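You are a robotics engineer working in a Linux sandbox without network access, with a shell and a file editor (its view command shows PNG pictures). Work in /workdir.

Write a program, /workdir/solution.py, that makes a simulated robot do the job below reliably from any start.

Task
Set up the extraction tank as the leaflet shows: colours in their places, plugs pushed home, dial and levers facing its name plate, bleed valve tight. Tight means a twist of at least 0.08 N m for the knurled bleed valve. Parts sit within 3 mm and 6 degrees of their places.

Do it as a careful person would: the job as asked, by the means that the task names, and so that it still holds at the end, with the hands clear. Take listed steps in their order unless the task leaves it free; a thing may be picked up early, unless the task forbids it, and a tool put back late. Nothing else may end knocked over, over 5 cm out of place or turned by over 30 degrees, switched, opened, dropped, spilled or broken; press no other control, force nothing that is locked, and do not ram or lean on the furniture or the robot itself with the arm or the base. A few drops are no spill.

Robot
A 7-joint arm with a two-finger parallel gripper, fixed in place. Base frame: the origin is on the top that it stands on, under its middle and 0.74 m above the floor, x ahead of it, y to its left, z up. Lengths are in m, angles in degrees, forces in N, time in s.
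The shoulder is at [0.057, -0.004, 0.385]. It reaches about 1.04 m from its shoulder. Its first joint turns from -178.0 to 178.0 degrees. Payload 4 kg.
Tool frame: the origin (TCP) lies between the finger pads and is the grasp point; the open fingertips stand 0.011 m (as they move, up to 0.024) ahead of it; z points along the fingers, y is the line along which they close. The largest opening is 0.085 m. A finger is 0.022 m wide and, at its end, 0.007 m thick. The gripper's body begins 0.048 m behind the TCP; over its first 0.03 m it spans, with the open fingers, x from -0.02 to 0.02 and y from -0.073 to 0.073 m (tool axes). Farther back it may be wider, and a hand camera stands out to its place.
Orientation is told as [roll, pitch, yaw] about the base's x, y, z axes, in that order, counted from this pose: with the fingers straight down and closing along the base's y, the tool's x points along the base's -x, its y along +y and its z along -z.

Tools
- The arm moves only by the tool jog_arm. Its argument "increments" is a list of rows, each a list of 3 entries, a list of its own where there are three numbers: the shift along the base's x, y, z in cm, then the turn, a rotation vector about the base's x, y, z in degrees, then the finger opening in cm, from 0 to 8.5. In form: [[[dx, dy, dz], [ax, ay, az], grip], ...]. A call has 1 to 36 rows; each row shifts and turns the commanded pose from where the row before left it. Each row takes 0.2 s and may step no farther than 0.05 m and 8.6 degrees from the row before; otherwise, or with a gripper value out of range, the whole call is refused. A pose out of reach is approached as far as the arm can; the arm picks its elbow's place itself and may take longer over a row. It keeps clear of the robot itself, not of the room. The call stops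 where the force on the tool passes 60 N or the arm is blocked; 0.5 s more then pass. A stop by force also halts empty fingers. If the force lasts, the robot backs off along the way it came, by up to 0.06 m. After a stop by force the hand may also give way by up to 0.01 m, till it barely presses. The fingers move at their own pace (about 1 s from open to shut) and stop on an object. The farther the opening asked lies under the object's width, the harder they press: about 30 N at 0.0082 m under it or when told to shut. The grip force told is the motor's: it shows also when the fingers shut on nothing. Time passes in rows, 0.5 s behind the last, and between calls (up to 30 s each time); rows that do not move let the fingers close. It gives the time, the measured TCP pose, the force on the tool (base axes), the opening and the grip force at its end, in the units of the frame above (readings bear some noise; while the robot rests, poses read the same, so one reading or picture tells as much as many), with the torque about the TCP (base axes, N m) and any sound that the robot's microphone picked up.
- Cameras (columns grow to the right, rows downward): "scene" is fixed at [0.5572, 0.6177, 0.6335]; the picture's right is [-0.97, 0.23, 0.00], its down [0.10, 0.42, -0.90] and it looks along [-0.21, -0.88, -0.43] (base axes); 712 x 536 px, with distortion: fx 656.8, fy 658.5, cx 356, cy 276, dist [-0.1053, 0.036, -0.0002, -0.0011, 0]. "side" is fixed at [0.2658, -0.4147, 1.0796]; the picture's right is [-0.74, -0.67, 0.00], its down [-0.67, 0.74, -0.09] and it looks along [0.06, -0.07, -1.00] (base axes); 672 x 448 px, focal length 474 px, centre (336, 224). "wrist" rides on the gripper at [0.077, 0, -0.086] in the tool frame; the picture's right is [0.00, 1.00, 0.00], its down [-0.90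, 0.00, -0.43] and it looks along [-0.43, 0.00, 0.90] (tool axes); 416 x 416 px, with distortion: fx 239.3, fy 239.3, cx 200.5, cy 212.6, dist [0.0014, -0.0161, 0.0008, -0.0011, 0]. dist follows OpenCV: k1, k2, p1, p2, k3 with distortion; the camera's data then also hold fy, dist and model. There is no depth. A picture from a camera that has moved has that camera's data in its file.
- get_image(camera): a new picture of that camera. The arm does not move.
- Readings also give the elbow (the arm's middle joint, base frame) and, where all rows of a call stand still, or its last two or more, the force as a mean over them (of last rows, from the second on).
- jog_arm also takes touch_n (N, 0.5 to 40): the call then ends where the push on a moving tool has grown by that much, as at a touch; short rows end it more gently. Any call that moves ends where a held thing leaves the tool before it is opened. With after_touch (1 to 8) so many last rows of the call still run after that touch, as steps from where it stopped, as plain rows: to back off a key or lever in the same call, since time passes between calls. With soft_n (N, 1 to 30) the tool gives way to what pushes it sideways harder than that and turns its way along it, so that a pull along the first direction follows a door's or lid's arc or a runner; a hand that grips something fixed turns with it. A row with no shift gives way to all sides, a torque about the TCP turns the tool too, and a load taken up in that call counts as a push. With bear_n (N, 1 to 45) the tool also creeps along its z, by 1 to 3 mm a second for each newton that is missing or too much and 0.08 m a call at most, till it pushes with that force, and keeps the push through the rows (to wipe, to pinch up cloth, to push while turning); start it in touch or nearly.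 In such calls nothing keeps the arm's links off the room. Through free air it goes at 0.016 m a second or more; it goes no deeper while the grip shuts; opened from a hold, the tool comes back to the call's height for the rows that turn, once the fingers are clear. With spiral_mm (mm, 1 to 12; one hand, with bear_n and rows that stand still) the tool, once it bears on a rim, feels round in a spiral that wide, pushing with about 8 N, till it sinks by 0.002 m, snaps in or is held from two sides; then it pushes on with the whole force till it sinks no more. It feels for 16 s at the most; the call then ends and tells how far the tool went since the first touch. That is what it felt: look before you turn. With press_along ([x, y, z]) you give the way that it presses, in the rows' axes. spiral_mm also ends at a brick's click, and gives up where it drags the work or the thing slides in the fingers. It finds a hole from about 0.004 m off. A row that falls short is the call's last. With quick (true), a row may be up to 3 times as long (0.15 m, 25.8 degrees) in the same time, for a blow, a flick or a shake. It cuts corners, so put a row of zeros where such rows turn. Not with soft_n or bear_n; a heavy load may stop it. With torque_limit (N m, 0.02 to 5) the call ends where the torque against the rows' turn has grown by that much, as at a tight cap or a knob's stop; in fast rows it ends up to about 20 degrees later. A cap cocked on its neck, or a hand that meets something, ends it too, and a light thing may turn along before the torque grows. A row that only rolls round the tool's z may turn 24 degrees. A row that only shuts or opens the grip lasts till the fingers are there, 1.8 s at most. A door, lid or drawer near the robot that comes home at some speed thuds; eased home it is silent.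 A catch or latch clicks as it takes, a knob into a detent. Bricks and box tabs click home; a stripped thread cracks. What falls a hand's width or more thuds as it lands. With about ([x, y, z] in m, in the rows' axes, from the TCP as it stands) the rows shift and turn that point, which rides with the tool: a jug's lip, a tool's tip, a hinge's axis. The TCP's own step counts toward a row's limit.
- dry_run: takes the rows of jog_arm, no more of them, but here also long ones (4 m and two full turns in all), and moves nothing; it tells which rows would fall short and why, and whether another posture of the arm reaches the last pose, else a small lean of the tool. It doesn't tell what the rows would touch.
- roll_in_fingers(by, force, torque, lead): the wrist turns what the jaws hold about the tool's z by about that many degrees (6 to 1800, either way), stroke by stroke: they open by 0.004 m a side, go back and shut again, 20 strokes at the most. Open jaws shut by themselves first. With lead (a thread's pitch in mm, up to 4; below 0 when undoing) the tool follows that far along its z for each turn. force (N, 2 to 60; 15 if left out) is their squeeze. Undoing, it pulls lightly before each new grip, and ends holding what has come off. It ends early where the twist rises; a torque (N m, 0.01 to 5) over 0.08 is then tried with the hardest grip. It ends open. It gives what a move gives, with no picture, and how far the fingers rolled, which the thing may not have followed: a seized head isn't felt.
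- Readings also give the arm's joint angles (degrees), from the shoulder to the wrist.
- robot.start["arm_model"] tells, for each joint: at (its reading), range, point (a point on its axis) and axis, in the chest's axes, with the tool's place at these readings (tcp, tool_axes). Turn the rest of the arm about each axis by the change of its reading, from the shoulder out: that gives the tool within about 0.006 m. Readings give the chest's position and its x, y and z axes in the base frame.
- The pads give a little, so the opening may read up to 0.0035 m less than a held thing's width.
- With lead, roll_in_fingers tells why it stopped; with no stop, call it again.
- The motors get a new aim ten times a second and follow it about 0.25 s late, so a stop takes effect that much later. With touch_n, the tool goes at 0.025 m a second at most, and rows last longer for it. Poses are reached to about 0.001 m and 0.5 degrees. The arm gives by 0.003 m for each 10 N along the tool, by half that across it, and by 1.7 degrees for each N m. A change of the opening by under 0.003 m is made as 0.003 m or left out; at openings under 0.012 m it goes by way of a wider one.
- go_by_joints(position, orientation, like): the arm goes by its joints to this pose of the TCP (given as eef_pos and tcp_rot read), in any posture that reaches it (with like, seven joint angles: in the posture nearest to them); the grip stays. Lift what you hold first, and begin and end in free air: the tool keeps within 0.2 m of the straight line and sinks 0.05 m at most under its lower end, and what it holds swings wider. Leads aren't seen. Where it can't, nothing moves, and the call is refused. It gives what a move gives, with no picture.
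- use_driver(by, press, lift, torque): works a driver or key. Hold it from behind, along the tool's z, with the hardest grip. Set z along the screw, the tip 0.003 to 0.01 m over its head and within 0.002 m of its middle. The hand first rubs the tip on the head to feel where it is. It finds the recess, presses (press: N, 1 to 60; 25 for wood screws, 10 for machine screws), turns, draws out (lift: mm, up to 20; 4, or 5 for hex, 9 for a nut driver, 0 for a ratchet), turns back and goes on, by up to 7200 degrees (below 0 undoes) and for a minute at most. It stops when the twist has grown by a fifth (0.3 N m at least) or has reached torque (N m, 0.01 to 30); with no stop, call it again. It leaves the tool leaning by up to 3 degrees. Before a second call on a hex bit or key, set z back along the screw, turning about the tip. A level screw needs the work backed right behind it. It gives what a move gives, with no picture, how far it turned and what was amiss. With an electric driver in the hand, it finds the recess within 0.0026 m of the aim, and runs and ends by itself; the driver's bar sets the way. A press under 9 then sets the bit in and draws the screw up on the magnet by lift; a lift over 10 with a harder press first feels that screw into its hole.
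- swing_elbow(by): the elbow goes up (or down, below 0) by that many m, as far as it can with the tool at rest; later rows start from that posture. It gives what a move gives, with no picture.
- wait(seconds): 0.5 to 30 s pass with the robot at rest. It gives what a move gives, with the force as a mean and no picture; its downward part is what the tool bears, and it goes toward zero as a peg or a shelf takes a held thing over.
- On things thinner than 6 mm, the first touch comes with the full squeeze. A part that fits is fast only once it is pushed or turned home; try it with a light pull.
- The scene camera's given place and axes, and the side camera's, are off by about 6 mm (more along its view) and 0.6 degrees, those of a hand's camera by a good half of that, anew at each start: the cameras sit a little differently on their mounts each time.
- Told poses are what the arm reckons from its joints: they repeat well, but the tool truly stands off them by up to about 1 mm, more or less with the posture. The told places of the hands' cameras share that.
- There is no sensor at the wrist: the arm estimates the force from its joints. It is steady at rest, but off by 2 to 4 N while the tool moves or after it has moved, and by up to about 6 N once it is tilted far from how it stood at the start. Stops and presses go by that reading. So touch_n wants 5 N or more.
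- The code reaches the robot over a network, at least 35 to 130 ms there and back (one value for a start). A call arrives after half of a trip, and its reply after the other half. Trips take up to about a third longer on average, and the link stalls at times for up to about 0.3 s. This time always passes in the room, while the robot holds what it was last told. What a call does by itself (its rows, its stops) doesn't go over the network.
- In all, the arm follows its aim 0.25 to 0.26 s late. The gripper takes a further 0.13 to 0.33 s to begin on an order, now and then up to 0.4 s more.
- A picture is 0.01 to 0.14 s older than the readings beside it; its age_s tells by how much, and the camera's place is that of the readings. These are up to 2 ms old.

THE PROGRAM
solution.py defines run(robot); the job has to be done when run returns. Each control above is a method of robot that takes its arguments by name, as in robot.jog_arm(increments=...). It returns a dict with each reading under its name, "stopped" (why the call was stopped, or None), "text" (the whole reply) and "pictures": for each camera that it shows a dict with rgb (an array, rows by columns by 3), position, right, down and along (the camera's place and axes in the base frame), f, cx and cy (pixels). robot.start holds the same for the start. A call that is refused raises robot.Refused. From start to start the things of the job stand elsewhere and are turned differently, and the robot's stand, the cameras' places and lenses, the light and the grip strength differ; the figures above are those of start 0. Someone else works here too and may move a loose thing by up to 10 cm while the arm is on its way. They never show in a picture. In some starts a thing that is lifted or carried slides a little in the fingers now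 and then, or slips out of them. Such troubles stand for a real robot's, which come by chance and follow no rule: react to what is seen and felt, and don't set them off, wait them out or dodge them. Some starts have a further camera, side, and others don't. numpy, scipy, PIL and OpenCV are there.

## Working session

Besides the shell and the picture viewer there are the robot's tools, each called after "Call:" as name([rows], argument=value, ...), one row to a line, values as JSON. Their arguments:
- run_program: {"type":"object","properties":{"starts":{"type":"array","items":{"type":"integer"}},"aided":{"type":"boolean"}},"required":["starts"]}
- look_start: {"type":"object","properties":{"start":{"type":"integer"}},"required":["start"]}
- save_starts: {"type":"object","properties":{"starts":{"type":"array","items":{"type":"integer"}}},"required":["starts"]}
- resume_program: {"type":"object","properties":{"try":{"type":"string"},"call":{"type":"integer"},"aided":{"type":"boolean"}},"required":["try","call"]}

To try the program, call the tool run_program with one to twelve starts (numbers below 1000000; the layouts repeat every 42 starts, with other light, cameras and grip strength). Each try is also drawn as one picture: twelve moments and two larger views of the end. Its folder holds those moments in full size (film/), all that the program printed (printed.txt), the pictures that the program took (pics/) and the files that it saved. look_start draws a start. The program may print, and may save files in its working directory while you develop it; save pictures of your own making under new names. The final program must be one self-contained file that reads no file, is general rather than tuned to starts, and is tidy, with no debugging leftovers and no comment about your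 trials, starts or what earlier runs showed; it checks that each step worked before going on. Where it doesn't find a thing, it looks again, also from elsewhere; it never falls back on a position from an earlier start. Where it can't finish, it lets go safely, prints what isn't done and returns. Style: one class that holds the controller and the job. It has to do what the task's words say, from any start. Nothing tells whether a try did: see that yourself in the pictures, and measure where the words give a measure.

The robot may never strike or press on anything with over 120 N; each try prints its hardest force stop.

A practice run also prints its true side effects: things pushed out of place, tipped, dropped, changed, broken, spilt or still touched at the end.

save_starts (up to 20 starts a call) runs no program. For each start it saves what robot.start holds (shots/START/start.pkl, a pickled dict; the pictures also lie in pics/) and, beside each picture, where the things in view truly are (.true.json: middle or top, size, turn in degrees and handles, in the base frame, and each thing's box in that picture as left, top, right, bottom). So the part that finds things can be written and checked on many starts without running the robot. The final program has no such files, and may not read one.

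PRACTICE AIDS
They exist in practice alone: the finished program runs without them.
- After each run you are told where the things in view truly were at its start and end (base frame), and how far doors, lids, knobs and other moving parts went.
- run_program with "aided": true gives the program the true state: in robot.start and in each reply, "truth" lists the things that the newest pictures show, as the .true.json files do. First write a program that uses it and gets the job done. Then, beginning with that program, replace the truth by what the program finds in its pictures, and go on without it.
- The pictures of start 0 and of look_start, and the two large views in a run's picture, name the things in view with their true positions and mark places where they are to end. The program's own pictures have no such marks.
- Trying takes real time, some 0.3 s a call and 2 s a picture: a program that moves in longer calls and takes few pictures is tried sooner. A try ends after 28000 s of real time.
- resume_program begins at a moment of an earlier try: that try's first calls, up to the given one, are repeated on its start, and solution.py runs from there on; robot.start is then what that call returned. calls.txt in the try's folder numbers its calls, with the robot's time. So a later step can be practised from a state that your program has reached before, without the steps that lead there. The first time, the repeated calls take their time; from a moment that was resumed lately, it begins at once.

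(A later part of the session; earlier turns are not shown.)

```bash
cd /workdir; cat src/d_motion.py src/e_see.py
```

```text
# ---------------------------------------------------------------- the job

class Stuck(Exception):
    """The job can't go on."""


class Slipped(Exception):
    """The held part has left the fingers."""


class TankJob:
    """The arm's controller and the job that it does."""

    def __init__(self, robot):
        self.robot = robot
        self.arm = measure_arm(robot.start)
        self.chance = np.random.default_rng(0)
        self.mount, self.camera_offsets, self.cast = CAMERA, [], np.zeros(2, np.float32)
        self.top = None
        self.things = {"stand": make_thing(STAND, frame(), "stand")}
        self.assembly = []
        self.held = None
        self.dead_ends = []
        self.close_views = []
        self.set_aside, self.laid = [], False
        self.opening = WIDE
        self.aim = None
        self.note(robot.start)

    # ------------------------------------------------------------ moving

    def note(self, reply):
        self.reply, self.joints, self.width = reply, np.array(reply["joint angles"]), reply["width"]
        self.tool = frame(Rotation.from_euler("xyz", reply["tcp_rot"], degrees=True).as_matrix() @ DOWN,
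                          reply["eef_pos"])
        self.force = reply["wrist_force"][2]
        if self.aim is None or reply["stopped"] or self.force < 6 and np.any(np.greater(gap(self.aim, self.tool), (2 * MM, 1.2))):
            self.aim = self.tool
        if self.held:
            self.held.T = self.tool @ self.held.in_hand
            self.held.fast |= "snap" in reply["text"].partition("heard")[2]
            if "left the tool" in (reply["stopped"] or "") or self.width < self.opening + 2 * MM:
                raise Slipped
        return reply

    def line(self, T, step=0.02, **options):
        """Moves the tool straight to a pose."""
        shift, twist = T[:3, 3] - self.aim[:3, 3], rotvec(T[:3, :3] @ self.aim[:3, :3].T)
        n = int(np.clip(np.ceil(max(np.linalg.norm(shift) / step, np.linalg.norm(twist) / 7)), 1, 36))
        self.aim = T
        row = [list(shift / n * 100), list(twist / n), self.opening * 100]
        return self.note(self.robot.jog_arm(increments=[row] * n, **options))

    def set_opening(self, opening):
        opening = float(np.clip(opening, 0, WIDE))
        if opening != self.opening:
            self.opening = opening
            self.line(self.aim)

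    def besides(self, thing):
        return [other for other in self.things.values() if other is not thing and other is not self.held]

    def obstacles(self):
        return self.besides(None)

    def load_balls(self):
        """Balls in the tool's frame that cover the hand and what it holds."""
        balls = hand_balls(round(self.width, 3))
        if self.held:
            balls = np.r_[balls, placed(body_balls(self.held.body), self.held.in_hand[None])[0]]
        return balls

    def load_room(self, poses):
        return clearance(placed(self.load_balls(), poses), self.obstacles())

    def arm_room(self, joints):
        return clearance(arm_balls(self.arm, joints), self.obstacles())

    def good_postures(self, T):
        """Joint angles that reach a pose with room for the links, and the cost of each."""
        swings = np.array([0, -12, 12, -25, 25, -40, 40, -55, 55])
        found = postures(self.arm, T, swings)
        spare = np.minimum(found - self.arm.range[:, 0], self.arm.range[:, 1] - found)
        spare[:, 3] += 6
        cost = (0.6 * np.tile(np.abs(swings), 2) + 0.1 * np.abs(found[:, 4]) + 2 * np.maximum(22 - spare.min(1), 0)
                + 2 * np.maximum(18 - np.abs(found[:, 5]), 0) + 60 * (found[:, 5] < 0))
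        good = (spare.min(1) > 7) & in_reach(self.arm, T)
        if good.any():
            good[good] = self.arm_room(found[good]) > 0.024
        return found[good], cost[good]

    def strain(self, T):
        """The cost of the arm's posture as it comes down to a pose."""
        if any(np.all(np.less(gap(T, other), (0.015, 20))) for other in self.dead_ends):
            return 999
        return 0.12 * max(self.good_postures(shifted(T, rise * EZ))[1].min(initial=9999) for rise in (0, 0.05))

    def over(self, T):
        """The lowest pose straight over the given one at which the hand and its load are in free air."""
        poses = shifted(T, np.arange(0, 0.2, 0.006)[:, None] * EZ)
        rise = np.minimum(self.load_room(poses), FREE).argmax()
        return pulled_in(self.arm, poses[rise]) if rise else T

    def leg_is_clear(self, start, end, margins):
        """Whether the links and the hand keep their margins on the way between two postures."""
        sweep = np.linalg.norm(np.diff(arm_balls(self.arm, np.linspace(start, end, 5)), axis=0), axis=-1).sum(0).max()
        path = np.linspace(start, end, int(sweep / 0.012 + np.abs(end - start)[4:].max() / 3) + 3)
        return self.arm_room(path).min() > margins[0] and self.load_room(forward(self.arm, path)[2]).min() > margins[1]

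    def raised(self, joints, lift):
        T = shifted(forward(self.arm, joints[None])[2][0], lift * EZ)
        found = postures(self.arm, pulled_in(self.arm, T), np.arange(-60, 61, 5))
        return found[np.abs(found - joints).sum(1).argmin()]

    def route(self, end):
        """Joint angles to pass on the way to the given ones, or None."""
        start, middle = self.joints, (self.joints + end) / 2
        both = np.array([start, end])
        margins = [min(FREE, room.min()) - 4 * MM
                   for room in (self.arm_room(both), self.load_room(forward(self.arm, both)[2]))]
        ways = [[]]
        for lift in (0.04, 0.08, 0.14, 0.22, 0.32):
            a, b, m = (self.raised(q, lift) for q in (start, end, middle))
            ways += [[m], [a], [b], [a, b], [a, m, b]]
        for way in ways:
            stops = [start, *way, end]
            inside = all(np.all((q > self.arm.range[:, 0] + 2) & (q < self.arm.range[:, 1] - 2)) for q in way)
            if inside and all(self.leg_is_clear(a, b, margins) for a, b in zip(stops, stops[1:])):
                return [q for a, b in zip(stops, stops[1:]) for q in straight_legs(self.arm, a, b)]
        return None

    def swing_leg(self, T, joints):
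        """Goes by the joints to a pose; where the robot won't, the tool is led along the same way."""
        angles = Rotation.from_matrix(T[:3, :3] @ DOWN).as_euler("xyz", degrees=True)
        try:
            reply = self.robot.go_by_joints(position=list(T[:3, 3]), orientation=list(angles), like=list(joints))
            self.aim = T
            self.note(reply)
        except self.robot.Refused:
            path = np.linspace(self.joints, joints, int(np.abs(joints - self.joints).max() / 12) + 2)
            all(not self.line(pose)["stopped"] for pose in [*forward(self.arm, path)[2][1:-1], T])
        return not self.reply["stopped"] and gap(self.tool, T)[0] < 0.01

    def swing_to(self, T):
        """Takes the tool to a pose in free air; tells whether it got there."""
        ends, costs = self.good_postures(T)
        routes = (self.route(end) for end in ends[np.argsort(costs + 0.15 * np.abs(ends - self.joints).max(1))[:4]])
        stops = next(filter(None, routes), None)
        return bool(stops) and all(map(self.swing_leg, [*forward(self.arm, np.array(stops))[2][:-1], T], stops))

    def travel(self, T):
        """Takes the tool straight up into free air, across and straight down to a pose; tells whether it got there."""
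        start, end = self.over(self.aim), self.over(T)
        if start is not self.aim:
            self.line(start)
        return self.swing_to(end) and (end is T or not self.line(T)["stopped"])

    def aloft(self, T):
        """The pose, raised till the hand and its load are well above the whole assembly."""
        top = max(carry(member.T, member.body.corners)[:, 2].max() for member in self.assembly)
        balls = placed(self.load_balls(), T[None])[0]
        return pulled_in(self.arm, shifted(T, max(top + FREE + MM - np.min(balls[:, 2] - balls[:, 3]), 0) * EZ))

    # ------------------------------------------------------------ looking

    def shoot(self):
        """Takes a picture with the hand camera; the load is blanked out."""
        picture = self.robot.get_image(camera="wrist")["pictures"]["wrist"]
        told = told_camera(picture)
        self.camera_offsets.append(told[:3, 3] - spot(self.tool, CAMERA[:3, 3]))
        self.tool = shifted(told, -np.median(self.camera_offsets, 0)) @ inverse(CAMERA)
        if self.held:
            self.held.T = self.tool @ self.held.in_hand
        view = make_view(picture, self.tool, self.mount, self.width)
        view.maps = colour_maps(view, self.cast)
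        return without(view, [self.held]) if self.held else view

    def outlooks(self, tilts):
        """Turns of the camera to choose from, and the line along which each is to see its target.

        The target is seen past a load, and a large load is kept level.
        """
        if self.held:
            yaw, aside, _ = field(np.arange(0, 360, 30), [-0.62, 0.62], 0).T
            R = self.tool[:3, :3] @ self.mount[:3, :3]
            down = swing(R[:, 2], -EZ) * self.held.body.small
            R = turn(EZ, yaw) @ from_rotvec(unit(down) * max(np.linalg.norm(down) - 25, 0)) @ R
            return R, unit(R[:, :, 2] + aside[:, None] / (1 + self.held.body.small) * R[:, :, 0] - 0.25 * R[:, :, 1])
        tilt, bearing, spin = field(tilts, np.arange(0, 360, 30), np.arange(0, 360, 30)).T
        R = (turn(EZ, bearing) @ turn(EY, 180 - tilt) @ turn(EZ, spin))[(tilt > 0) | (bearing == 0)]
        return R @ turn(EX, -8), R[:, :, 2]

    def look_at(self, point, distance, tilts=(0, 15, 30), unlike=(), side=None, yaw=None, thing=None):
        """Pictures a point or thing, if possible from a side, at a yaw or unlike other views: a list of one or none."""
        R, sight = self.outlooks(tilts)
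        tools = frame(R, point - (distance + 0.08 * bool(self.held)) * sight) @ inverse(self.mount)
        cost = 0.25 * np.linalg.norm(rotvec(tools[:, :3, :3] @ self.tool[:3, :3].T), axis=1)
        cost += 100 * np.linalg.norm(tools[:, :3, 3] - self.tool[:3, 3], axis=1)
        cost += 1.5 * np.maximum(between(tools[:, :3, 2], -EZ) - 35, 0)
        for view in unlike:
            cost += 3 * np.maximum(38 - between(sight, point - view.T[:3, 3]), 0)
        if side is not None:
            cost += between(-sight, side)
        if yaw is not None:
            cost += np.abs(wrap(lean_and_yaw(tools[:, :3, :3])[1] - yaw))
        if thing is not None and thing.body.small:
            eyes, which = np.unique((point - distance * sight).round(4), axis=0, return_inverse=True)
            cost += 120 * np.array([hidden_share(thing, self.besides(thing), eye) for eye in eyes])[which.ravel()]
        tries = 0
        for k in np.argsort(cost + 1000 * ~in_reach(self.arm, tools))[:200]:
            if self.load_room(tools[k:k + 1])[0] >= FREE and self.good_postures(tools[k])[1].min(initial=999) < 60:
                if self.travel(tools[k]):
                    return [self.shoot()]
                tries += 1
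                if tries == 4:
                    break
        return []

    def search(self, name, views, centre, radius, least=0.72, fallen=False):
        """Searches the views for a thing round a centre, and tells whether it is plain to see."""
        thing, body = self.things.get(name), BODIES[name]
        others = [other for other in self.besides(thing) if not (self.is_fitted(thing) and self.is_fitted(other))]
        found = []
        for breadth in (5, 16) if views else ():
            found += candidates(tumbled(body) if fallen else body, views, others, centre, radius, self.top, self.chance, breadth)[:1]
            if not found or not 0.4 < found[0].merit < 1:
                break
        best = max(found, key=lambda t: t.merit, default=None)
        if best is None or best.merit < least:
            return False
        thing = self.things.setdefault(name, make_thing(body, best.T, name))
        old, thing.T, thing.merit = thing.T, best.T, best.merit
        if thing.body.twofold and thing.T[:3, 0] @ old[:3, 0] < 0:
            thing.T = thing.T @ frame(turn(EZ, 180))
        self.follow(thing, old)
        return True

    def is_fitted(self, thing):
        return any(member is thing for member in self.assembly)

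    def follow(self, thing, old):
        """Moves the rest of the assembly along with a member that has a new pose."""
        if self.is_fitted(thing):
            change = thing.T @ inverse(old)
            for member in self.assembly:
                member.T = member.T if member is thing else change @ member.T

    def survey(self):
        """Finds all the things of the job, and how the camera sits on the hand."""
        ahead = table_heading(self.robot.start["pictures"]["scene"])
        self.line(shifted(self.aim, max(0.34 - self.aim[2, 3], 0) * EZ), 0.04)
        self.things["unseen"] = make_thing(UNSEEN, frame())
        targets = [turn(EZ, ahead + aside) @ EX * reach for reach, aside in
                   ((0.58, 0), (0.78, -8), (0.42, 22), (0.62, -28), (0.75, 18), (0.4, -20), (0.6, 40))]
        views = []

        def find_from_above(names):
            while True:
                if len(views) >= 3:
                    self.cast = colour_cast(views)
                    for view in views:
                        view.T, view.maps = view.tool @ self.mount, colour_maps(view, self.cast)
                    self.top = table_top(views)
                    unseen = self.things.pop("unseen", None)
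                    names = [n for n in names if not self.search(
                        n, views, turn(EZ, ahead) @ EX * 0.55, 0.6, 0.8 if targets else 0.6)]
                    if unseen and "leaflet" not in self.things:
                        self.things["unseen"] = unseen
                    if not names:
                        return
                if not targets:
                    raise Stuck(f"can't find the {names[0]}")
                point = targets.pop(0)
                views.extend(self.look_at(point, 0.49, (0, 15, 25), side=EZ - unit(point) * (np.linalg.norm(point) - 0.5)))

        find_from_above(["leaflet", "board"])
        along = heading(self.things["board"].T[:3, 0])
        along += 90 * round(wrap(heading(self.things["leaflet"].T[:3, 0]) - along) / 90)
        self.things["wall"] = make_thing(WALL, frame(turn(EZ, along)), "wall")
        near = self.calibrate_on_board(views)
        find_from_above(["leaflet", "tank", "lid", "rack"])
        self.find_small_things(near)
        self.find_name_plate()

    def calibrate_on_board(self, far_views):
        """Pictures the board from all round with the hand turned; the views are the result."""
        board, views = self.things["board"], []
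        centre, ahead = middle_of(board), heading(board.T[:3, 3])
        for yaw, bearing, distance in ((20, 0, 0.33), (80, 90, 0.25), (140, 135, 0.3), (-160, 180, 0.25),
                                       (-100, 270, 0.3), (-40, 315, 0.25)):
            out = turn(EZ, ahead + bearing) @ EX
            views += self.look_at(centre + 0.04 * out, distance, (10, 20, 30), side=EZ + 0.4 * out, yaw=ahead + yaw)
        own_view = SimpleNamespace(**vars(views[0]))
        own_view.image, own_view.free = np.median([v.image for v in views + far_views], 0), np.ones_like(own_view.free)
        fingers, steps = make_thing(FINGERS, own_view.tool), np.arange(-10, 10, 0.6) * MM
        seen = slide_onto_edges(fingers, own_view, field(steps, steps, 1.5 * steps[::2]) @ own_view.T[:3, :3].T)
        first, trials = inverse(seen.T) @ own_view.T, []
        while len(trials) < 6 or len(trials) < 60 and max(trial[0] for trial in trials) < 0.5:
            off = self.chance.normal(size=3) * [MM, MM, 0] * min(3 + len(trials) / 2, 10)
            trial = make_thing(BOARD, board.T @ frame(turn(EZ, 180 * len(trials)), off))
            mount = calibrate(views + far_views, trial, first, own_view, fingers)
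            trials.append((support(trial, views, []), trial.T, mount))
        _, board.T, self.mount = max(trials, key=lambda trial: trial[0])
        for view in views:
            view.T = view.tool @ self.mount
        return views

    def find_small_things(self, views):
        """Searches the board and the table round it, with more views as long as something is missing."""
        centre = self.things["board"].T[:3, 3]
        for bearings in ((), (0, 120, 240), (60, 180, 300)):
            for bearing in bearings:
                views = views + self.look_at(centre + turn(EZ, bearing) @ EX * 0.15, 0.27)
            for name in SMALL_THINGS:
                if name not in self.things:
                    self.search(name, views, centre, 0.3)
            if all(name in self.things for name in SMALL_THINGS):
                return

    def find_name_plate(self):
        """Turns the tank's frame so that its name plate is on the -y side."""
        tank, contrast = self.locate("tank"), 0
        for side in (1, -1) * 3:
            views = self.look_at(middle_of(tank), 0.25, (30, 40), side=EZ + side * tank.T[:3, 1])
            if views and self.confirm(tank, views):
                contrast += plate_side(tank, views)
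            else:
                self.locate("tank")
            if abs(contrast) > 0.4:
                tank.T = tank.T @ frame(turn(EZ, 180 * (contrast < 0)))
                self.assembly.append(tank)
                return
        raise Stuck("can't see the name plate")

    def confirm(self, thing, views):
        """Fits a thing to close views, and tells whether they show it about where it was."""
        others, old = self.besides(thing), thing.T
        slack = thing.body.slack * (0.6 if thing.body.small else 0.4)
        if self.is_fitted(thing):
            slack[2:5] = 0.001
        fit(thing, views, others, slack)
        thing.merit = hop(thing, views, others, slack, self.chance, 5)
        if thing.merit < (0.6 if thing.body.small else 0.7):
            thing.T = old
            return thing.body.small and self.search(thing.name, views, middle_of(thing) * [1, 1, 0], 0.06, 0.75)
        self.follow(thing, old)
        if thing.body.small and thing.merit < 1.0:
            self.search(thing.name, views, middle_of(thing) * [1, 1, 0], 0.06, thing.merit + 0.03)
        return True

    def check_round(self, centre, radius, views, but):
        """Sees that the things round a place are still where they were."""
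        for other in self.besides(but):
            if other.name not in BODIES or self.is_fitted(other) and (other.body is not TANK or self.is_fitted(but)):
                continue
            if other.body.small and np.linalg.norm(middle_of(other) - centre) < radius:
                if not self.confirm(other, views):
                    self.search(other.name, views, centre * [1, 1, 0], 0.15, 0.8)
            elif not other.body.small and distance_to(other.body, spot(inverse(other.T), centre)) < radius / 2:
                if not self.touch_up(other, views):
                    self.search(other.name, views, middle_of(other) * [1, 1, 0], 0.13, 0.9)

    def hunt(self, name):
        """Searches for a thing that isn't where it was: round that place, then all over the table."""
        thing = self.things.get(name)
        if self.is_fitted(thing):
            thing = self.things["lid" if self.is_fitted(self.things["lid"]) else "tank"]
            name = thing.name
        last = middle_of(thing or self.things["board"]) * [1, 1, 0]
        level = thing.T[2, 3] if self.is_fitted(thing) else 0
        steps = np.arange(-0.9, 0.91, 0.2)
        places = field(steps, steps, 0)
        places = places[(inset(self.top, places) > 0) & (np.abs(np.linalg.norm(places, axis=1) - 0.55) < 0.35)
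                        & (carry(inverse(self.things["leaflet"].T), places)[:, 2] > 0)]
        for centre in [last, *places[np.argsort(np.linalg.norm(places - last, axis=1))]]:
            views = []
            for _ in range(3 if centre is last else 2):
                views += self.look_at(centre + level * EZ, 0.3, unlike=views, yaw=lean_and_yaw(self.tool[:3, :3])[1] + 60)
            found = self.search(name, views, centre + level * EZ, 0.22)
            if name in ("lid", "rack") and not self.is_fitted(thing):
                found |= self.search(name, views, centre, 0.15, thing.merit + 0.05 if found else 0.72, fallen=True)
            if found:
                self.check_round(centre, 0.13, views, self.things[name])
                return
        raise Stuck(f"can't find the {name}")

    def look_closely(self, thing):
        """Finds a thing's pose, and that of its loose neighbours, from two close views; tells whether it is there."""
        distance = 0.17 if thing.body.small else 0.23
        front = 2 * EZ - thing.T[:3, 1] if thing.body is GAUGE else None
        views = self.look_at(middle_of(thing), distance, (15, 25), side=front, thing=thing)
        views += self.look_at(middle_of(thing), distance, (15, 25, 35), unlike=views, thing=thing)
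        self.close_views = views
        if not (views and self.confirm(thing, views)):
            return False
        self.check_round(middle_of(thing), 0.08, views, thing)
        return True

    def locate(self, name):
        """The thing of that name, with its pose from close views, wherever it has got to."""
        for _ in range(3):
            if name in self.things and self.look_closely(self.things[name]):
                return self.things[name]
            self.hunt(name)
        raise Stuck(f"can't make out the {name}")

    def loose(self):
        return [t for t in self.things.values() if t.body.small and not self.is_fitted(t) and t is not self.held]

    def view_of_load(self, view):
        """The same picture with the load showing; the fingers hide nothing of a small one."""
        free = np.ones_like(view.free) if self.held.body.small else hand_mask(view.lens, self.mount, self.width)
        return SimpleNamespace(**{**vars(view), "free": free})

    def memorise_load(self):
        """Pictures the thing that has just been gripped, and notes where its edges are."""
        view, thing = self.view_of_load(self.shoot()), self.held
        fit(thing, [view], self.besides(thing), SNUG, (2, 2), axes(thing.T[:3, 2], self.tool[:3, 1]))
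        thing.in_hand, thing.hung = inverse(self.tool) @ thing.T, -self.tool[2, :3]
        thing.imprint = imprint(thing, view, self.besides(thing))

    def check_load(self):
        """Pictures the held thing and finds whether it has slid in the fingers; the view past it is the result."""
        past, thing = self.shoot(), self.held
        view, basis = self.view_of_load(past), axes(middle_of(thing) - past.T[:3, 3], self.tool[:3, 1])

        def attempt(shift, twist, slack, reaches):
            ghost = make_thing(thing.imprint, self.tool @ frame(turn(EY, twist), shift) @ thing.in_hand)
            fit(ghost, [view], [], slack, reaches, basis)
            return support(ghost, [view], [], 4) - 5 * np.linalg.norm(shift) - 0.004 * abs(twist), ghost.T

        downs = unit(np.array([thing.hung, -self.tool[2, :3]]) * [1, 0, 1])
        loose = [0.4, 1, 0.2 if thing.body.small else 1, 3, 1, 1]
        thing.merit, _ = attempt(np.zeros(3), 0, SNUG, (2, 2))
        trials = [attempt(far * MM * down, twist, loose, (4, 3, 2, 2, 1.5)) for down in downs[:1 + (between(*downs) > 15)]
                  for far in (0, 3, 6, 9, 12, 16) for twist in (0, -7, 7, -15, 15)]
        score, T = max(trials, key=lambda trial: trial[0])
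        if score > max(1.35 * thing.merit, 0.45):
            thing.T, thing.in_hand, thing.merit = T, inverse(self.tool) @ T, score
        thing.hung = downs[1]
        return without(past, [thing])

    def touch_up(self, thing, views):
        """Corrects a standing thing's place by the little that its visible edges tell; tells whether it is there."""
        old, others = thing.T, self.besides(thing)
        fit(thing, views, others, [0.5, 0.5, 0.001, 0.001, 0.001, 0.2], (3, 2, 2))
        there = support(thing, views, others) > 0.27
        thing.T = thing.T if there else old
        self.follow(thing, old)
        return there
```

```bash
cd /workdir; cat src/c_kin.py src/c_parts.py src/c_plan.py
```

```text
# ---------------------------------------------------------------- the arm

def measure_arm(start):
    """Shoulder position, link lengths and joint ranges from the robot's own model."""
    model = start["arm_model"]
    points, directions = np.array(model["point"]), np.array(model["axis"])
    along = lambda a, b, k: abs((np.asarray(a) - b) @ directions[k])
    shoulder = np.array([points[0, 0], points[0, 1], points[1, 2]])
    return SimpleNamespace(
        shoulder=np.array(start["chest position"]) + shoulder @ np.array(start["chest axes"]),
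        upper=along(points[3], points[1], 2), fore=along(points[5], points[3], 4),
        hand=along(model["tcp"], points[5], 6), range=np.array(model["range"]))


def forward(arm, q):
    """Elbow, wrist and tool pose for joint angles (n, 7)."""
    R = turn(EZ, q[:, 0]) @ turn(EY, q[:, 1])
    elbow = arm.shoulder + arm.upper * R[:, :, 2]
    R = R @ turn(-EZ, q[:, 2]) @ turn(EY, q[:, 3])
    wrist = elbow + arm.fore * R[:, :, 2]
    R = R @ turn(-EZ, q[:, 4]) @ turn(EY, q[:, 5]) @ turn(-EZ, q[:, 6] + 180)
    return elbow, wrist, frame(R, wrist + arm.hand * R[:, :, 2])


def stretch(arm, T):
    """Distance from shoulder to wrist at tool poses."""
    return np.linalg.norm(T[..., :3, 3] - arm.hand * T[..., :3, 2] - arm.shoulder, axis=-1)


def in_reach(arm, T):
    d = stretch(arm, T)
    return (d > 0.26) & (d < arm.upper + arm.fore - 0.008)


def pulled_in(arm, T):
    """The pose, drawn toward the shoulder if it is out of reach."""
    out = T[:3, 3] - arm.hand * T[:3, 2] - arm.shoulder
    return shifted(T, -unit(out) * max(np.linalg.norm(out) - (arm.upper + arm.fore - 0.012), 0))


def straight_legs(arm, start, end):
    """Stops between two postures, so close that the tool keeps near the straight line between them."""
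    path = forward(arm, np.linspace(start, end, 9))[2][:, :3, 3]
    bulge = np.linalg.norm(path - np.linspace(path[0], path[-1], 9), axis=1).max()
    if bulge < 0.15 and path[:, 2].min() > min(path[0, 2], path[-1, 2]) - 0.035:
        return [end]
    middle = (start + end) / 2
    return straight_legs(arm, start, middle) + straight_legs(arm, middle, end)


def postures(arm, T, swings):
    """Joint angles (2 * len(swings), 7) that reach a pose with the elbow swung so far from the top."""
    wrist = T[:3, 3] - arm.hand * T[:3, 2]
    d = np.clip(np.linalg.norm(wrist - arm.shoulder), 0.15, arm.upper + arm.fore - 1e-4)
    u = unit(wrist - arm.shoulder)
    side = unit(np.cross(EZ, u))
    a = np.radians(np.asarray(swings, float))[:, None]
    up = np.cos(a) * np.cross(u, side) + np.sin(a) * side
    foot = (arm.upper ** 2 - arm.fore ** 2 + d ** 2) / (2 * d)
    elbow = arm.shoulder + u * foot + up * np.sqrt(max(arm.upper ** 2 - foot ** 2, 0))
    hinge, upper, fore = np.cross(up, u), unit(elbow - arm.shoulder), unit(wrist - elbow)

    def ball(R, sign):
        """The three angles of a z-y-z joint."""
        first = np.degrees(np.arctan2(sign * R[:, 1, 2], sign * R[:, 0, 2]))
        both = np.degrees(np.arctan2(R[:, 1, 0] - R[:, 0, 1], R[:, 0, 0] + R[:, 1, 1]))
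        return first, sign * np.degrees(np.arccos(np.clip(R[:, 2, 2], -1, 1))), wrap(both - first)

    q1, q2, q3 = ball(axes(upper, np.cross(hinge, upper)), np.where(upper[:, :2] @ u[:2] < 0, -1, 1))
    W = np.swapaxes(axes(fore, np.cross(hinge, fore)), 1, 2) @ T[:3, :3] @ turn(EZ, 180)
    found = []
    for sign in (1, -1):
        q5, q6, q7 = ball(W, sign)
        found.append(np.stack([q1, q2, -q3, between(upper, fore), -q5, q6, -q7], 1))
    return np.concatenate(found)


@lru_cache(None)
def hand_balls(width):
    """Points on the hand's surface and balls along its neck: rows of x, y, z, radius."""
    balls = [[0, 0, z, 0.04] for z in np.arange(-0.12, -0.24, -0.02)]
    for k, block in enumerate(hand_blocks(width)):
        pitch = 0.006 if k < 4 else 0.012
        quads = block.reshape(2, 4, 3)[:, [0, 1, 3, 2]].reshape(2, 2, 2, 3)
        sizes = [np.linalg.norm(np.diff(quads, axis=a), axis=-1).max() for a in range(3)]
        weights = [np.linspace([1, 0], [0, 1], int(np.ceil(s / pitch)) + 1) for s in sizes]
        grid = np.einsum("ai,bj,ck,ijkd->abcd", *weights, quads)
        skin = np.ones(grid.shape[:3], bool)
        skin[1:-1, 1:-1, 1:-1] = False
        balls += [[*p, 0] for p in grid[skin]]
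    return np.array(balls)


def body_balls(body):
    """Balls and points that stand for a carried body: rows of x, y, z, radius."""
    points = body.points[::max(1, len(body.points) // 150)]
    return np.c_[points, np.zeros(len(points))]


def arm_balls(arm, q):
    """Balls (n, m, 4) along the links for joint angles (n, 7)."""
    elbow, wrist, tool = forward(arm, q)
    links = [(arm.shoulder + 0 * elbow, elbow, 0.058), (elbow, wrist, 0.055),
             (wrist, spot(tool, [0, 0, -0.24]), 0.052)]
    return np.stack([np.c_[a + s * (b - a), np.full(len(q), r)]
                     for a, b, r in links for s in np.linspace(0.1, 1, 7)], 1)


def clearance(balls, things, table=True):
    """Least distance between each group of balls (n, m, 4) and the things or the table, up to 3 cm."""
    flat = balls.reshape(-1, 4)
    bottoms = flat[:, 2] - flat[:, 3]
    least = np.minimum(bottoms, 0.03) if table else np.full(len(flat), 0.03)
    for thing in things:
        corners = carry(thing.T, thing.body.corners)
        low, high = corners.min(0) - 0.03, corners.max(0) + 0.03
        near = np.flatnonzero(bottoms < high[2])
        for k in (0, 1):
            near = near[np.abs(flat[near, k] - (low[k] + high[k]) / 2) < (high[k] - low[k]) / 2 + flat[near, 3]]
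        if len(near):
            d = distance_to(thing.body, carry(inverse(thing.T), flat[near, :3])) - flat[near, 3]
            least[near] = np.minimum(least[near], d)
    return least.reshape(balls.shape[:-1]).min(-1)


def placed(balls, T):
    """Balls (m, 4) carried by frames (n, 4, 4)."""
    return np.concatenate([carry(T, balls[:, :3]), np.broadcast_to(balls[:, 3:], (len(T), len(balls), 1))], -1)



# ---------------------------------------------------------------- the robot's and the job's shapes (mm)

def attitudes(*groups):
    """Rotations in which a body may rest, from groups of (yaw step, tip angle, rolls)."""
    return np.concatenate([
        (turn(EZ, np.arange(0, 360, step))[:, None] @ turn(EX, tip) @ turn(EZ, np.array(rolls))).reshape(-1, 3, 3)
        for step, tip, rolls in groups])


def halo(x, y, colour="table"):
    """Patches of the ground's colour round a body."""
    return [(p, EZ * x * y / 15, colour) for a, b in rim_lines(x, y, 0) for p in stations(a, b, 25)]


def hold(width, contacts, closing=None, cost=0, flat=False, firm=True):
    """A way to grip: the points midway between the pads, and the closing line (None: any across z).

    A flat hold is for a part that lies down; a firm one is fit for pushing a plug home.
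    """
    return SimpleNamespace(width=width * MM, contacts=np.array(contacts, float) * MM, closing=closing, cost=cost,
                           flat=flat, firm=firm and not flat)


def bar(width, length, z0, z1):
    return hold(width, field(np.arange(-length, length + 1, 4), 0, np.arange(z0, z1, 1.5)), EY)


def shank(width, z0, z1):
    return hold(width, stations((0, 0, z0), (0, 0, z1), 1))


def lengthwise(length, radius):
    return hold(length, field(*[np.linspace(-0.7, 0.7, 5) * radius] * 2, length / 2), EZ, 10)


def small(**details):
    return shape(**{"slack": np.array([5, 5, 5, 15, 15, 15]), "round": True, "small": True,
                    "twofold": False, "shy": (), **details})


def large(**details):
    return shape(**{"slack": np.array([20, 20, 0.01, 0.01, 0.01, 10]), "round": False, "small": False,
                    "twofold": False, "shy": (), "rests": attitudes((20, 0, [0])), "pitch": 4, **details})


def tumbled(body):
    """A large body as it is searched for after a fall: at any height, and tipped."""
    rests = attitudes((20, 0, [0]), *[(30, tip, [0, 90, 180, 270]) for tip in (20, 45)])
    return SimpleNamespace(**{**vars(body), "rests": rests, "heights": np.arange(20, 115, 15),
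                              "slack": np.array([12, 12, 12, 12, 12, 12])})


def tube(colour):
    return small(
        rods=[post(9, 0, 50, "grey"), post(9.02, 30, 48.2, colour)], holes=[(0, 0, 2, 50, 8)],
        mark=(colour, [0, 0, 39], 7), heights=np.arange(9, 50, 7), foot=9 * MM, berths=[9], berth_depth=18,
        rests=attitudes((360, 0, [0]), (20, 90, [0]), (45, 60, [0]), (45, 105, [0])),
        holds=[shank(18, 3, 50), lengthwise(50, 9)])


def cartridge(colour):
    return small(
        rods=[post(2.85, 0, 9, "white"), post(9.25, 12, 69.8, "white"), post(9.3, 42.8, 64.8, colour),
              post(11.1, 69.8, 71)], holes=[(0, 0, 35, 71, 8)],
        mark=(colour, [0, 0, 54], 7), heights=np.arange(10, 75, 7), foot=3 * MM, berths=[9.3], berth_depth=18,
        rests=attitudes((360, 0, [0]), (60, 15, [0]), (20, 88, [0]), (30, 70, [0]), (30, 106, [0])),
        holds=[shank(18.6, 13, 68), lengthwise(71, 3)])


def leaflet():
    """The sheet, in a frame that leans back with it, and the room behind it."""
    lean = turn(EX, 63.3)
    return large(
        lines=[line for edges in ((-210, 210, 0, 297), (77, 195, 14, 85)) for line in box_lines((*edges, 0, 0))[:4]],
        glass=[(-212, 212, 0, 299, -150, 0.5)], rests=attitudes((20, 63.3, [0])),
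        patches=[((x, y, 0), 1000 * EZ, "grey") for x in (-195, -70, 65, 203) for y in (7, 40, 90, 180)]
        + [((x, y, 0), 1000 * EZ, "teal") for x in (85, 110, 136, 160, 187) for y in (22, 72)]
        + [([x, -15, 0] @ lean, 1000 * EZ @ lean, "table") for x in np.linspace(-200, 200, 15)],
        mark=("teal", [136, 50, 0], 20), heights=[45])


ROW = (-46, 0, 46)
COLOURS = ("red", "yellow", "blue")
STOPCOCK = small(
    rods=[post(2.8, 0, 9, "white"), post(7.45, 9, 35, "white"), ((0, -6, 20.3), (0, -11.4, 20.3), 3.3, None)],
    boxes=[(-1.6, 1.6, -19, -11.4, 12, 29.8, "orange")], holes=[(0, 0, 26, 35, 3)], round=False,
    mark=("orange", [0, -15, 21], 5), heights=np.arange(3, 40, 5), foot=3 * MM, berths=[3, 4.5], berth_depth=11,
    rests=attitudes((30, 0, [0]), (24, 90, [-75, 75, -130, 130])),
    holds=[shank(14.9, 9, 35), hold(26.4, stations((0, -5.8, 12), (0, -5.8, 30), 1), EY, 10, firm=False), lengthwise(35, 4)]
    + [hold(26, stations((s * 2.4, -6.6, 12), (s * 2.4, -6.6, 30), 0.5), turn(EZ, -s * 18) @ EY, -4, flat=True) for s in (-1, 1)])
GAUGE = small(
    rods=[post(3.7, 0, 10.3), post(6.7, 10.3, 18.3), post(3.8, 18.3, 26),
          ((0, -9.8, 46), (0, 9.8, 46), 20.7, "black"), ((0, -10, 46), (0, -9.8, 46), 19.5, "white")],
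    patches=[(r * n + z * EZ, 40 * (n - EZ), "yellow") for r, z in ((3.7, 6), (6.7, 14))
             for n in turn(EZ, np.arange(0, 360, 45)) @ EX], shy=("white", "yellow"),
    mark=("black", [0, 0, 46], 12), heights=[11, 20, 30, 45, 55], foot=4.5 * MM, berths=[4.5], berth_depth=11, round=False,
    rests=attitudes((30, 0, [0]), (30, 88, [0, 180]), (45, 40, [0, 180]), (30, 100, [-90, 90])),
    holds=[hold(19.8, field(np.arange(-12, 13, 4), 0, np.arange(32, 64, 2)), EY)]
    + [hold(41.4, stations((0, -9, 46), (0, 9, 46), 1), turn(EY, roll) @ EX, 6 + abs(roll) / 4) for roll in (0, -25, 25, -50, 50)])
VALVE = small(
    rods=[post(4.5, 0, 16), post(12.6, 16, 29, "yellow")],
    mark=("yellow", [0, 0, 23], 8), heights=[6, 13, 22, 32], foot=4.8 * MM, berths=[4.5], berth_depth=11,
    rests=attitudes((360, 0, [0]), (360, 180, [0]), (30, 70, [0]), (30, 90, [0])), holds=[shank(25.4, 16, 29)])
TANK = large(
    boxes=[(-88, 88, -50, 50, 0, 9.5, "grey")], lines=rim_lines(88, 50, 72) + rim_lines(80, 42, 72),
    glass=[(-88, 88, y, y + 8, 9, 72) for y in (-50, 42)] + [(x, x + 8, -50, 50, 9, 72) for x in (-88, 80)],
    patches=halo(98, 60), mark=("grey", [0, 0, 9], 20), heights=[9], twofold=True)
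RACK = large(
    boxes=[(-79, 79, -41, 41, 0, 3.5, "white"), (-66, 66, -16, 16, 3.5, 30, "white")],
    holes=[(x, 0, 4, 30, 9.8) for x in ROW], mark=("white", [0, 0, 15], 14), heights=[21],
    patches=halo(89, 51, "tinted") + [((x, 0, 30.1), 100 * EZ, "black") for x in ROW],
    slack=np.array([20, 20, 4, 2, 2, 10]), twofold=True, holds=[bar(32, 40, 5, 30)])
LID = large(
    boxes=[(-88, 88, -50, 50, 8, 16, "teal"), (-62, 62, -13, 13, 16, 30, "teal")], glass=[(-79, 79, -41, 41, 0, 8)],
    rods=[post(9.7, 16, 30, "yellow", x, 33) for x in (-66, 66)], mark=("teal", [0, 0, 20], 20), heights=[26],
    holes=[(x, 0, 21, 30, 3.4) for x in ROW] + [(-66, 33, 19, 30, 5.3), (66, 33, 19, 30, 5.6)],
    slack=np.array([20, 20, 4, 2, 2, 10]), holds=[bar(26, 32, 17, 30)])
BOARD = large(
    boxes=[(-85, 85, -120, 120, 0, 6, "grey"), (-72, 72, -105, 50, 6, 20, "grey"), (-72, 72, 64, 106, 6, 24, "grey")],
    holes=[(x, y, 11, 20, 3.5) for x in (-50, 0, 50) for y in (28, -25)]
    + [(x, 85, 6, 24, 10) for x in (-50, 0, 50)] + [(x, -85, 9, 20, 5) for x in (-40, 40)],
    patches=halo(95, 130), mark=("grey", [0, 0, 15], 25), heights=[15])
STAND = large(boxes=[(-200, 143, -118, 235, 0, 118, "grey")], pitch=200,
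              rods=[post(60, 0, 290), post(30, 0, 1200, x=-50, y=175)])
FINGERS = large(
    lines=[(np.multiply(a, [1, s, 1]), np.multiply(b, [1, s, 1])) for s in (-1, 1) for a, b in (
        ((-10, 42.47, 6), (-10, 42.47, -22)), ((-7, 42.82, 10), (7, 42.82, 10)), ((10.5, 44, 7.68), (10.5, 49, 7.68)),
        ((11, 44.49, 6), (11, 44.49, -23)), ((11, 49.54, 7), (11, 49.54, -23)), ((11, 45, -26.5), (11, 49, -26.5)))],
    patches=[((0, 0, 0), EZ, "grey")], pitch=1)
WALL = large(boxes=[(-1500, 1500, 220, 1000, 0, 2000, "grey")], pitch=1000)
UNSEEN = large(boxes=[(-1500, 1500, -1500, 1500, 0, 270, "grey")], pitch=1000)
LARGE_THINGS = {"leaflet": leaflet(), "board": BOARD, "tank": TANK, "lid": LID, "rack": RACK}
SMALL_THINGS = {**{f"{c} cartridge": cartridge(c) for c in COLOURS}, "gauge": GAUGE, "valve": VALVE,
                **{f"{c} tube": tube(c) for c in COLOURS}, **{f"stopcock {k}": STOPCOCK for k in (1, 2, 3)}}
BODIES = {**LARGE_THINGS, **SMALL_THINGS}


# ---------------------------------------------------------------- choosing grips

WIDE = 0.085
FREE = 0.024          # round the hand while it travels
GAP = 4 * MM          # between a pad and a part while the fingers go round it
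SNUG = [0.1, 0.2, 0.2, 0.2, 0.1, 0.2]     # slack of a part's pose in the fingers
PECKS = np.concatenate([radius * turn(EZ, np.arange(0, 360, step)) @ EX
                        for radius, step in ((0, 360), (1.9 * MM, 60), (3.7 * MM, 36))])


@lru_cache(None)
def finger_planes(width):
    """The faces (blocks, 6, 4) of the finger on the tool's +y side."""
    planes = [np.unique(ConvexHull(block).equations.round(7), axis=0) for block in hand_blocks(width)[1:10:2]]
    return np.array([np.resize(p, (6, 4)) for p in planes], np.float32)


def hand_room(poses, width, things):
    """How near the hand comes to the things at each of many poses; it may come nearer to the table."""
    width = round(width, 3)
    balls = placed(hand_balls(width), poses).astype(np.float32)
    room = np.minimum(clearance(balls, things, False), clearance(balls, []) + GAP)
    edges = [carry(t.T, t.body.points[::2 if t.body.small else 1]) for t in things
             if np.linalg.norm(poses[:, :3, 3] - middle_of(t), axis=1).min() < t.body.size + 0.06]
    if edges:
        local = carry(inverse(poses).astype(np.float32), np.concatenate(edges).astype(np.float32))
        local[..., 1] = np.abs(local[..., 1])
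        near = np.all(np.abs(local - [0, width / 2 + 0.015, -0.02]) < [0.022, 0.028, 0.052], -1)
        planes = finger_planes(width)
        depth = np.einsum("nk,bfk->nbf", local[near], planes[..., :3]) + planes[..., 3]
        np.minimum.at(room, np.nonzero(near)[0], depth.max(2).min(1))
    return room


def above_table(poses, width):
    """The tool poses, raised as far as it takes to keep the fingertips off the table."""
    lowest = carry(poses, hand_blocks(width)[:4].reshape(-1, 3))[..., 2].min(-1)
    return shifted(poses, np.maximum(-lowest, 0)[..., None] * EZ)


def grips(thing, hold):
    """Tool poses in a thing's frame that take it by a hold as it lies, and how poor each grip is."""
    down = -thing.T[2, :3]
    if hold.closing is not None:
        lines = np.array([hold.closing, -hold.closing])
    else:
        lines = turn(EZ, np.arange(0, 360, 15)) @ (EX if stands(thing) else unit(np.cross(EZ, down)))
    lines = lines[np.abs(lines @ down) < (0.55 if stands(thing) else 0.25 if hold.flat else 0.35)]
    if hold.flat:
        lines = unit(lines - np.outer(lines @ down, down))[:2 * (abs(down[2]) < 0.15)]
    if not len(lines):
        return np.zeros((0, 4, 4)), np.zeros(0)
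    plumb = -EZ if stands(thing) else down
    ahead = plumb - (lines @ plumb)[:, None] * lines
    tilts = np.arange(-60, 61, 15 if thing.body.small else 5)
    R = (axes(ahead, np.cross(lines, ahead))[:, None] @ turn(EY, tilts)).reshape(-1, 1, 1, 3, 3)
    tip, centre = finger_reach(hold.width), hold.contacts.mean(0)
    anchors = hold.contacts[spread_out(hold.contacts, -np.linalg.norm(hold.contacts - centre, axis=1),
                                       (3.5 if thing.body.small else 7.5) * MM, 24)]
    depths = np.array([-1, 2, 4, 7, 11, 16] if thing.body.small else [1, 3, 5, 7]) * MM
    poses = frame(R, anchors[:, None] - R[..., 2] * (tip - depths)[:, None]).reshape(-1, 4, 4)
    poses = inverse(thing.T) @ above_table(thing.T @ poses, hold.width)
    keys = np.c_[poses[:, :3, 3] / (2 * MM), poses[:, :3, 1:3].reshape(-1, 6) * 50]
    poses = poses[np.unique(keys.round(), axis=0, return_index=True)[1]]
    local = carry(inverse(poses).astype(np.float32), hold.contacts.astype(np.float32))
    inside = np.minimum(np.minimum(0.011 - np.abs(local[..., 0]), tip - local[..., 2]), local[..., 2] - tip + 0.03)
    share = (inside > 0.5 * MM) / np.maximum((inside > 0.5 * MM).sum(1, keepdims=True), 1)
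    pinch = share @ hold.contacts
    length = np.sqrt(12 * np.maximum(share @ np.sum(hold.contacts ** 2, 1) - np.sum(pinch ** 2, 1), 0))
    local = carry(inverse(poses).astype(np.float32), thing.body.points[::8].astype(np.float32))
    buried = np.max((tip - local[..., 2]) * (np.abs(local[..., 0]) < 0.014), 1)
    costs = (hold.cost + 1.2 * np.maximum(17 - length / MM, 0) + 2 * np.maximum(5.5 - inside.max(1) / MM, 0)
             + (0.06 if thing.body.small else 0.25) * np.linalg.norm(pinch - thing.body.middle, axis=1) / MM
             + 0.4 * np.maximum(buried / MM - 24, 0)
             + 0.3 * np.abs(between(poses[:, :3, 1], down) - 90) * (not stands(thing)))
    return poses[length > 3.5 * MM], costs[length > 3.5 * MM]


def tightness(room):
    """The cost of little room for the hand; without room it is past all others."""
    return np.where(room > 0.4 * MM, 4 * np.maximum(GAP - 0.2 * MM - room, 0) / MM + np.maximum(8 - room / MM, 0) / 4, 999)


def awkwardness(arm, poses, weight):
    """The cost of leaning the tool; out of reach it is past all others."""
    tilt = between(poses[..., :3, 2], -EZ)
    return np.where(in_reach(arm, poses) & (tilt < 77), weight * tilt + 0.3 * np.maximum(tilt - 48, 0), 999)


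def make_site(base, frames, depth=0.0, sinks=0.0, costs=0.0, push=False, screwed=False):
    """Where a thing may go: poses in the frame of a base (or the robot's), each so deep in a hole.

    A thing that has found the hole sinks below its rim by more than sinks under a light touch.
    """
    frames = np.reshape(frames, (-1, 4, 4))
    return SimpleNamespace(base=base, frames=frames, depth=depth, sinks=sinks, costs=np.zeros(len(frames)) + costs,
                           push=push, screwed=screwed)


def goals_of(site):
    return site.frames if site.base is None else site.base.T @ site.frames


def all_round(frames, step=15):
    return (np.reshape(frames, (-1, 1, 4, 4)) @ frame(turn(EZ, np.arange(0, 360, step)))).reshape(-1, 4, 4)


def room_to_take(thing, picks, width, others):
    """The least room that the hand has as it comes down round a thing to each of many poses."""
    opening = width + 2 * GAP
    room = hand_room(picks, opening, [thing, *others])
    for rise, opening, things in ((0, width + MM, [thing]), (0.015, opening, others), (0.035, opening, others)):
        ok = room > 0
        if ok.any():
            found = hand_room(shifted(picks[ok], rise * EZ), opening, things)
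            room[ok] = np.minimum(room[ok], found if rise else np.sign(found))
    return room


def promising(totals, worst, test):
    """Pairs of a grip and a goal with their costs, sampled so as to avoid grips and goals that test badly."""
    totals, doubts, found = totals.copy(), np.random.default_rng(0).uniform(0, 3, totals.shape), []
    for _ in range(5):
        first = np.argsort(totals + doubts, axis=None)[:50]
        i, j = np.unravel_index(first[totals.flat[first] < worst], totals.shape)
        if len(i):
            costs = test(i, j)
            found += zip(totals[i, j] + costs, i, j)
            totals[i, j] = 999
            for row in np.unique(i):
                doubts[row] += min(costs[i == row].min(), 10) / 2
            for column in np.unique(j):
                doubts[:, column] += min(costs[j == column].min(), 10) / 4
    return sorted(found)


def best_move(arm, thing, site, others, worst, strain):
    """The best way to take a thing to a site with room for the hand, or None if all cost more than the worst.

    A thing that is held keeps its grip. strain gives the cost of the arm's posture at a tool pose.
    """
    goals, best, held = goals_of(site), None, thing.in_hand is not None
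    for hold in [thing.hold] if held else thing.body.holds:
        poses, costs = (inverse(thing.in_hand)[None], np.zeros(1)) if held else grips(thing, hold)
        costs = costs + awkwardness(arm, thing.T @ poses, 0.05) + 30 * (site.push and not hold.firm)
        if site.screwed:
            costs[between(poses[:, :3, 2], -EZ) + np.linalg.norm(poses[:, :2, 3], axis=1) / MM > 1 + 4 * held] = 999
        keep = np.argsort(costs)[:min(np.sum(costs < worst), 300000 // len(goals))]
        poses, picks = poses[keep], thing.T @ poses[keep]
        places = goals @ poses[:, None]
        turned = 3 - np.einsum("nmij,nij->nm", places[..., :3, :3], picks[:, :3, :3])
        pairs = costs[keep, None] + site.costs + awkwardness(arm, places, 0.15) + 0.7 * turned
        order, strains = np.argsort(pairs.min(1, initial=999))[:2400], {}
        for chunk in np.split(order, np.arange(40, len(order), 40)):
            chunk = chunk[pairs[chunk].min(1, initial=999) < worst - 3]
            if not len(chunk):
                break
            totals = pairs[chunk]
            if not held:
                totals += tightness(room_to_take(thing, picks[chunk], hold.width, others))[:, None]
            for cost, i, j in promising(totals, worst - 1, lambda i, j: tightness(
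                    hand_room(places[chunk[i], j], hold.width + GAP, others))):
                i = chunk[i]
                if cost < worst - 1 and i not in strains:
                    strains[i] = 0 if held else strain(picks[i])
                if cost + strains.get(i, 999) < worst - 1:
                    cost += strains[i] + strain(places[i, j])
                    if cost < worst:
                        best = SimpleNamespace(thing=thing, hold=hold, grip=poses[i], site=site, goal=j, cost=cost)
                        worst = cost
    return best


def best_shove(arm, thing, others, strain):
    """How to turn a bar that lies across the arm's way by one of its ends: the shut fingers' pose and their stroke."""
    hold, best, worst = thing.body.holds[0], None, 900
    holds = grips(thing, hold)[0]
    holds = holds[between(holds[:, :3, 2], -EZ) < 41]
    tilt, bearing, yaw = field(np.arange(0, 61, 10), [-20, 0, 20], [-20, 0, 20, 160, 180, 200]).T
    ahead = heading(thing.T[:3, 3] - arm.shoulder)
    R = turn(EZ, ahead + bearing) @ turn(EY, -tilt) @ turn(EZ, yaw) @ DOWN
    tips = carry(frame(R), hand_blocks(0)[:2].reshape(-1, 3))
    lowest = tips[np.arange(len(R)), tips[..., 2].argmin(1)]
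    for end, side, angle in field([-1, 1], [-1, 1], [12, 25]):
        pivot = frame(p=[-end * 0.038, 0, 0])
        moved = thing.T @ pivot @ frame(turn(EZ, -end * side * angle)) @ inverse(pivot)
        stroke = -side * (0.088 * np.tan(np.radians(angle)) + 0.02) * thing.T[:3, 1]
        starts = frame(R, spot(thing.T, [end * 0.048, side * (hold.width / 2 + 0.02), 0.021]) - lowest)
        room = np.minimum(hand_room(starts, 0, [thing, *others]), hand_room(shifted(starts, stroke), 0, others))
        costs = tightness(room) + np.maximum(awkwardness(arm, starts, 0.2), awkwardness(arm, shifted(starts, stroke), 0.2))
        costs += 500 * stretch(arm, moved @ holds).min() - 3000 * min(
            clearance(placed(body_balls(thing.body), moved[None]), others, False)[0], 0)
        for k in np.argsort(costs)[:6]:
            cost = costs[k] + strain(starts[k])
            if cost < worst:
                best, worst = (starts[k], stroke), cost
    return best
```

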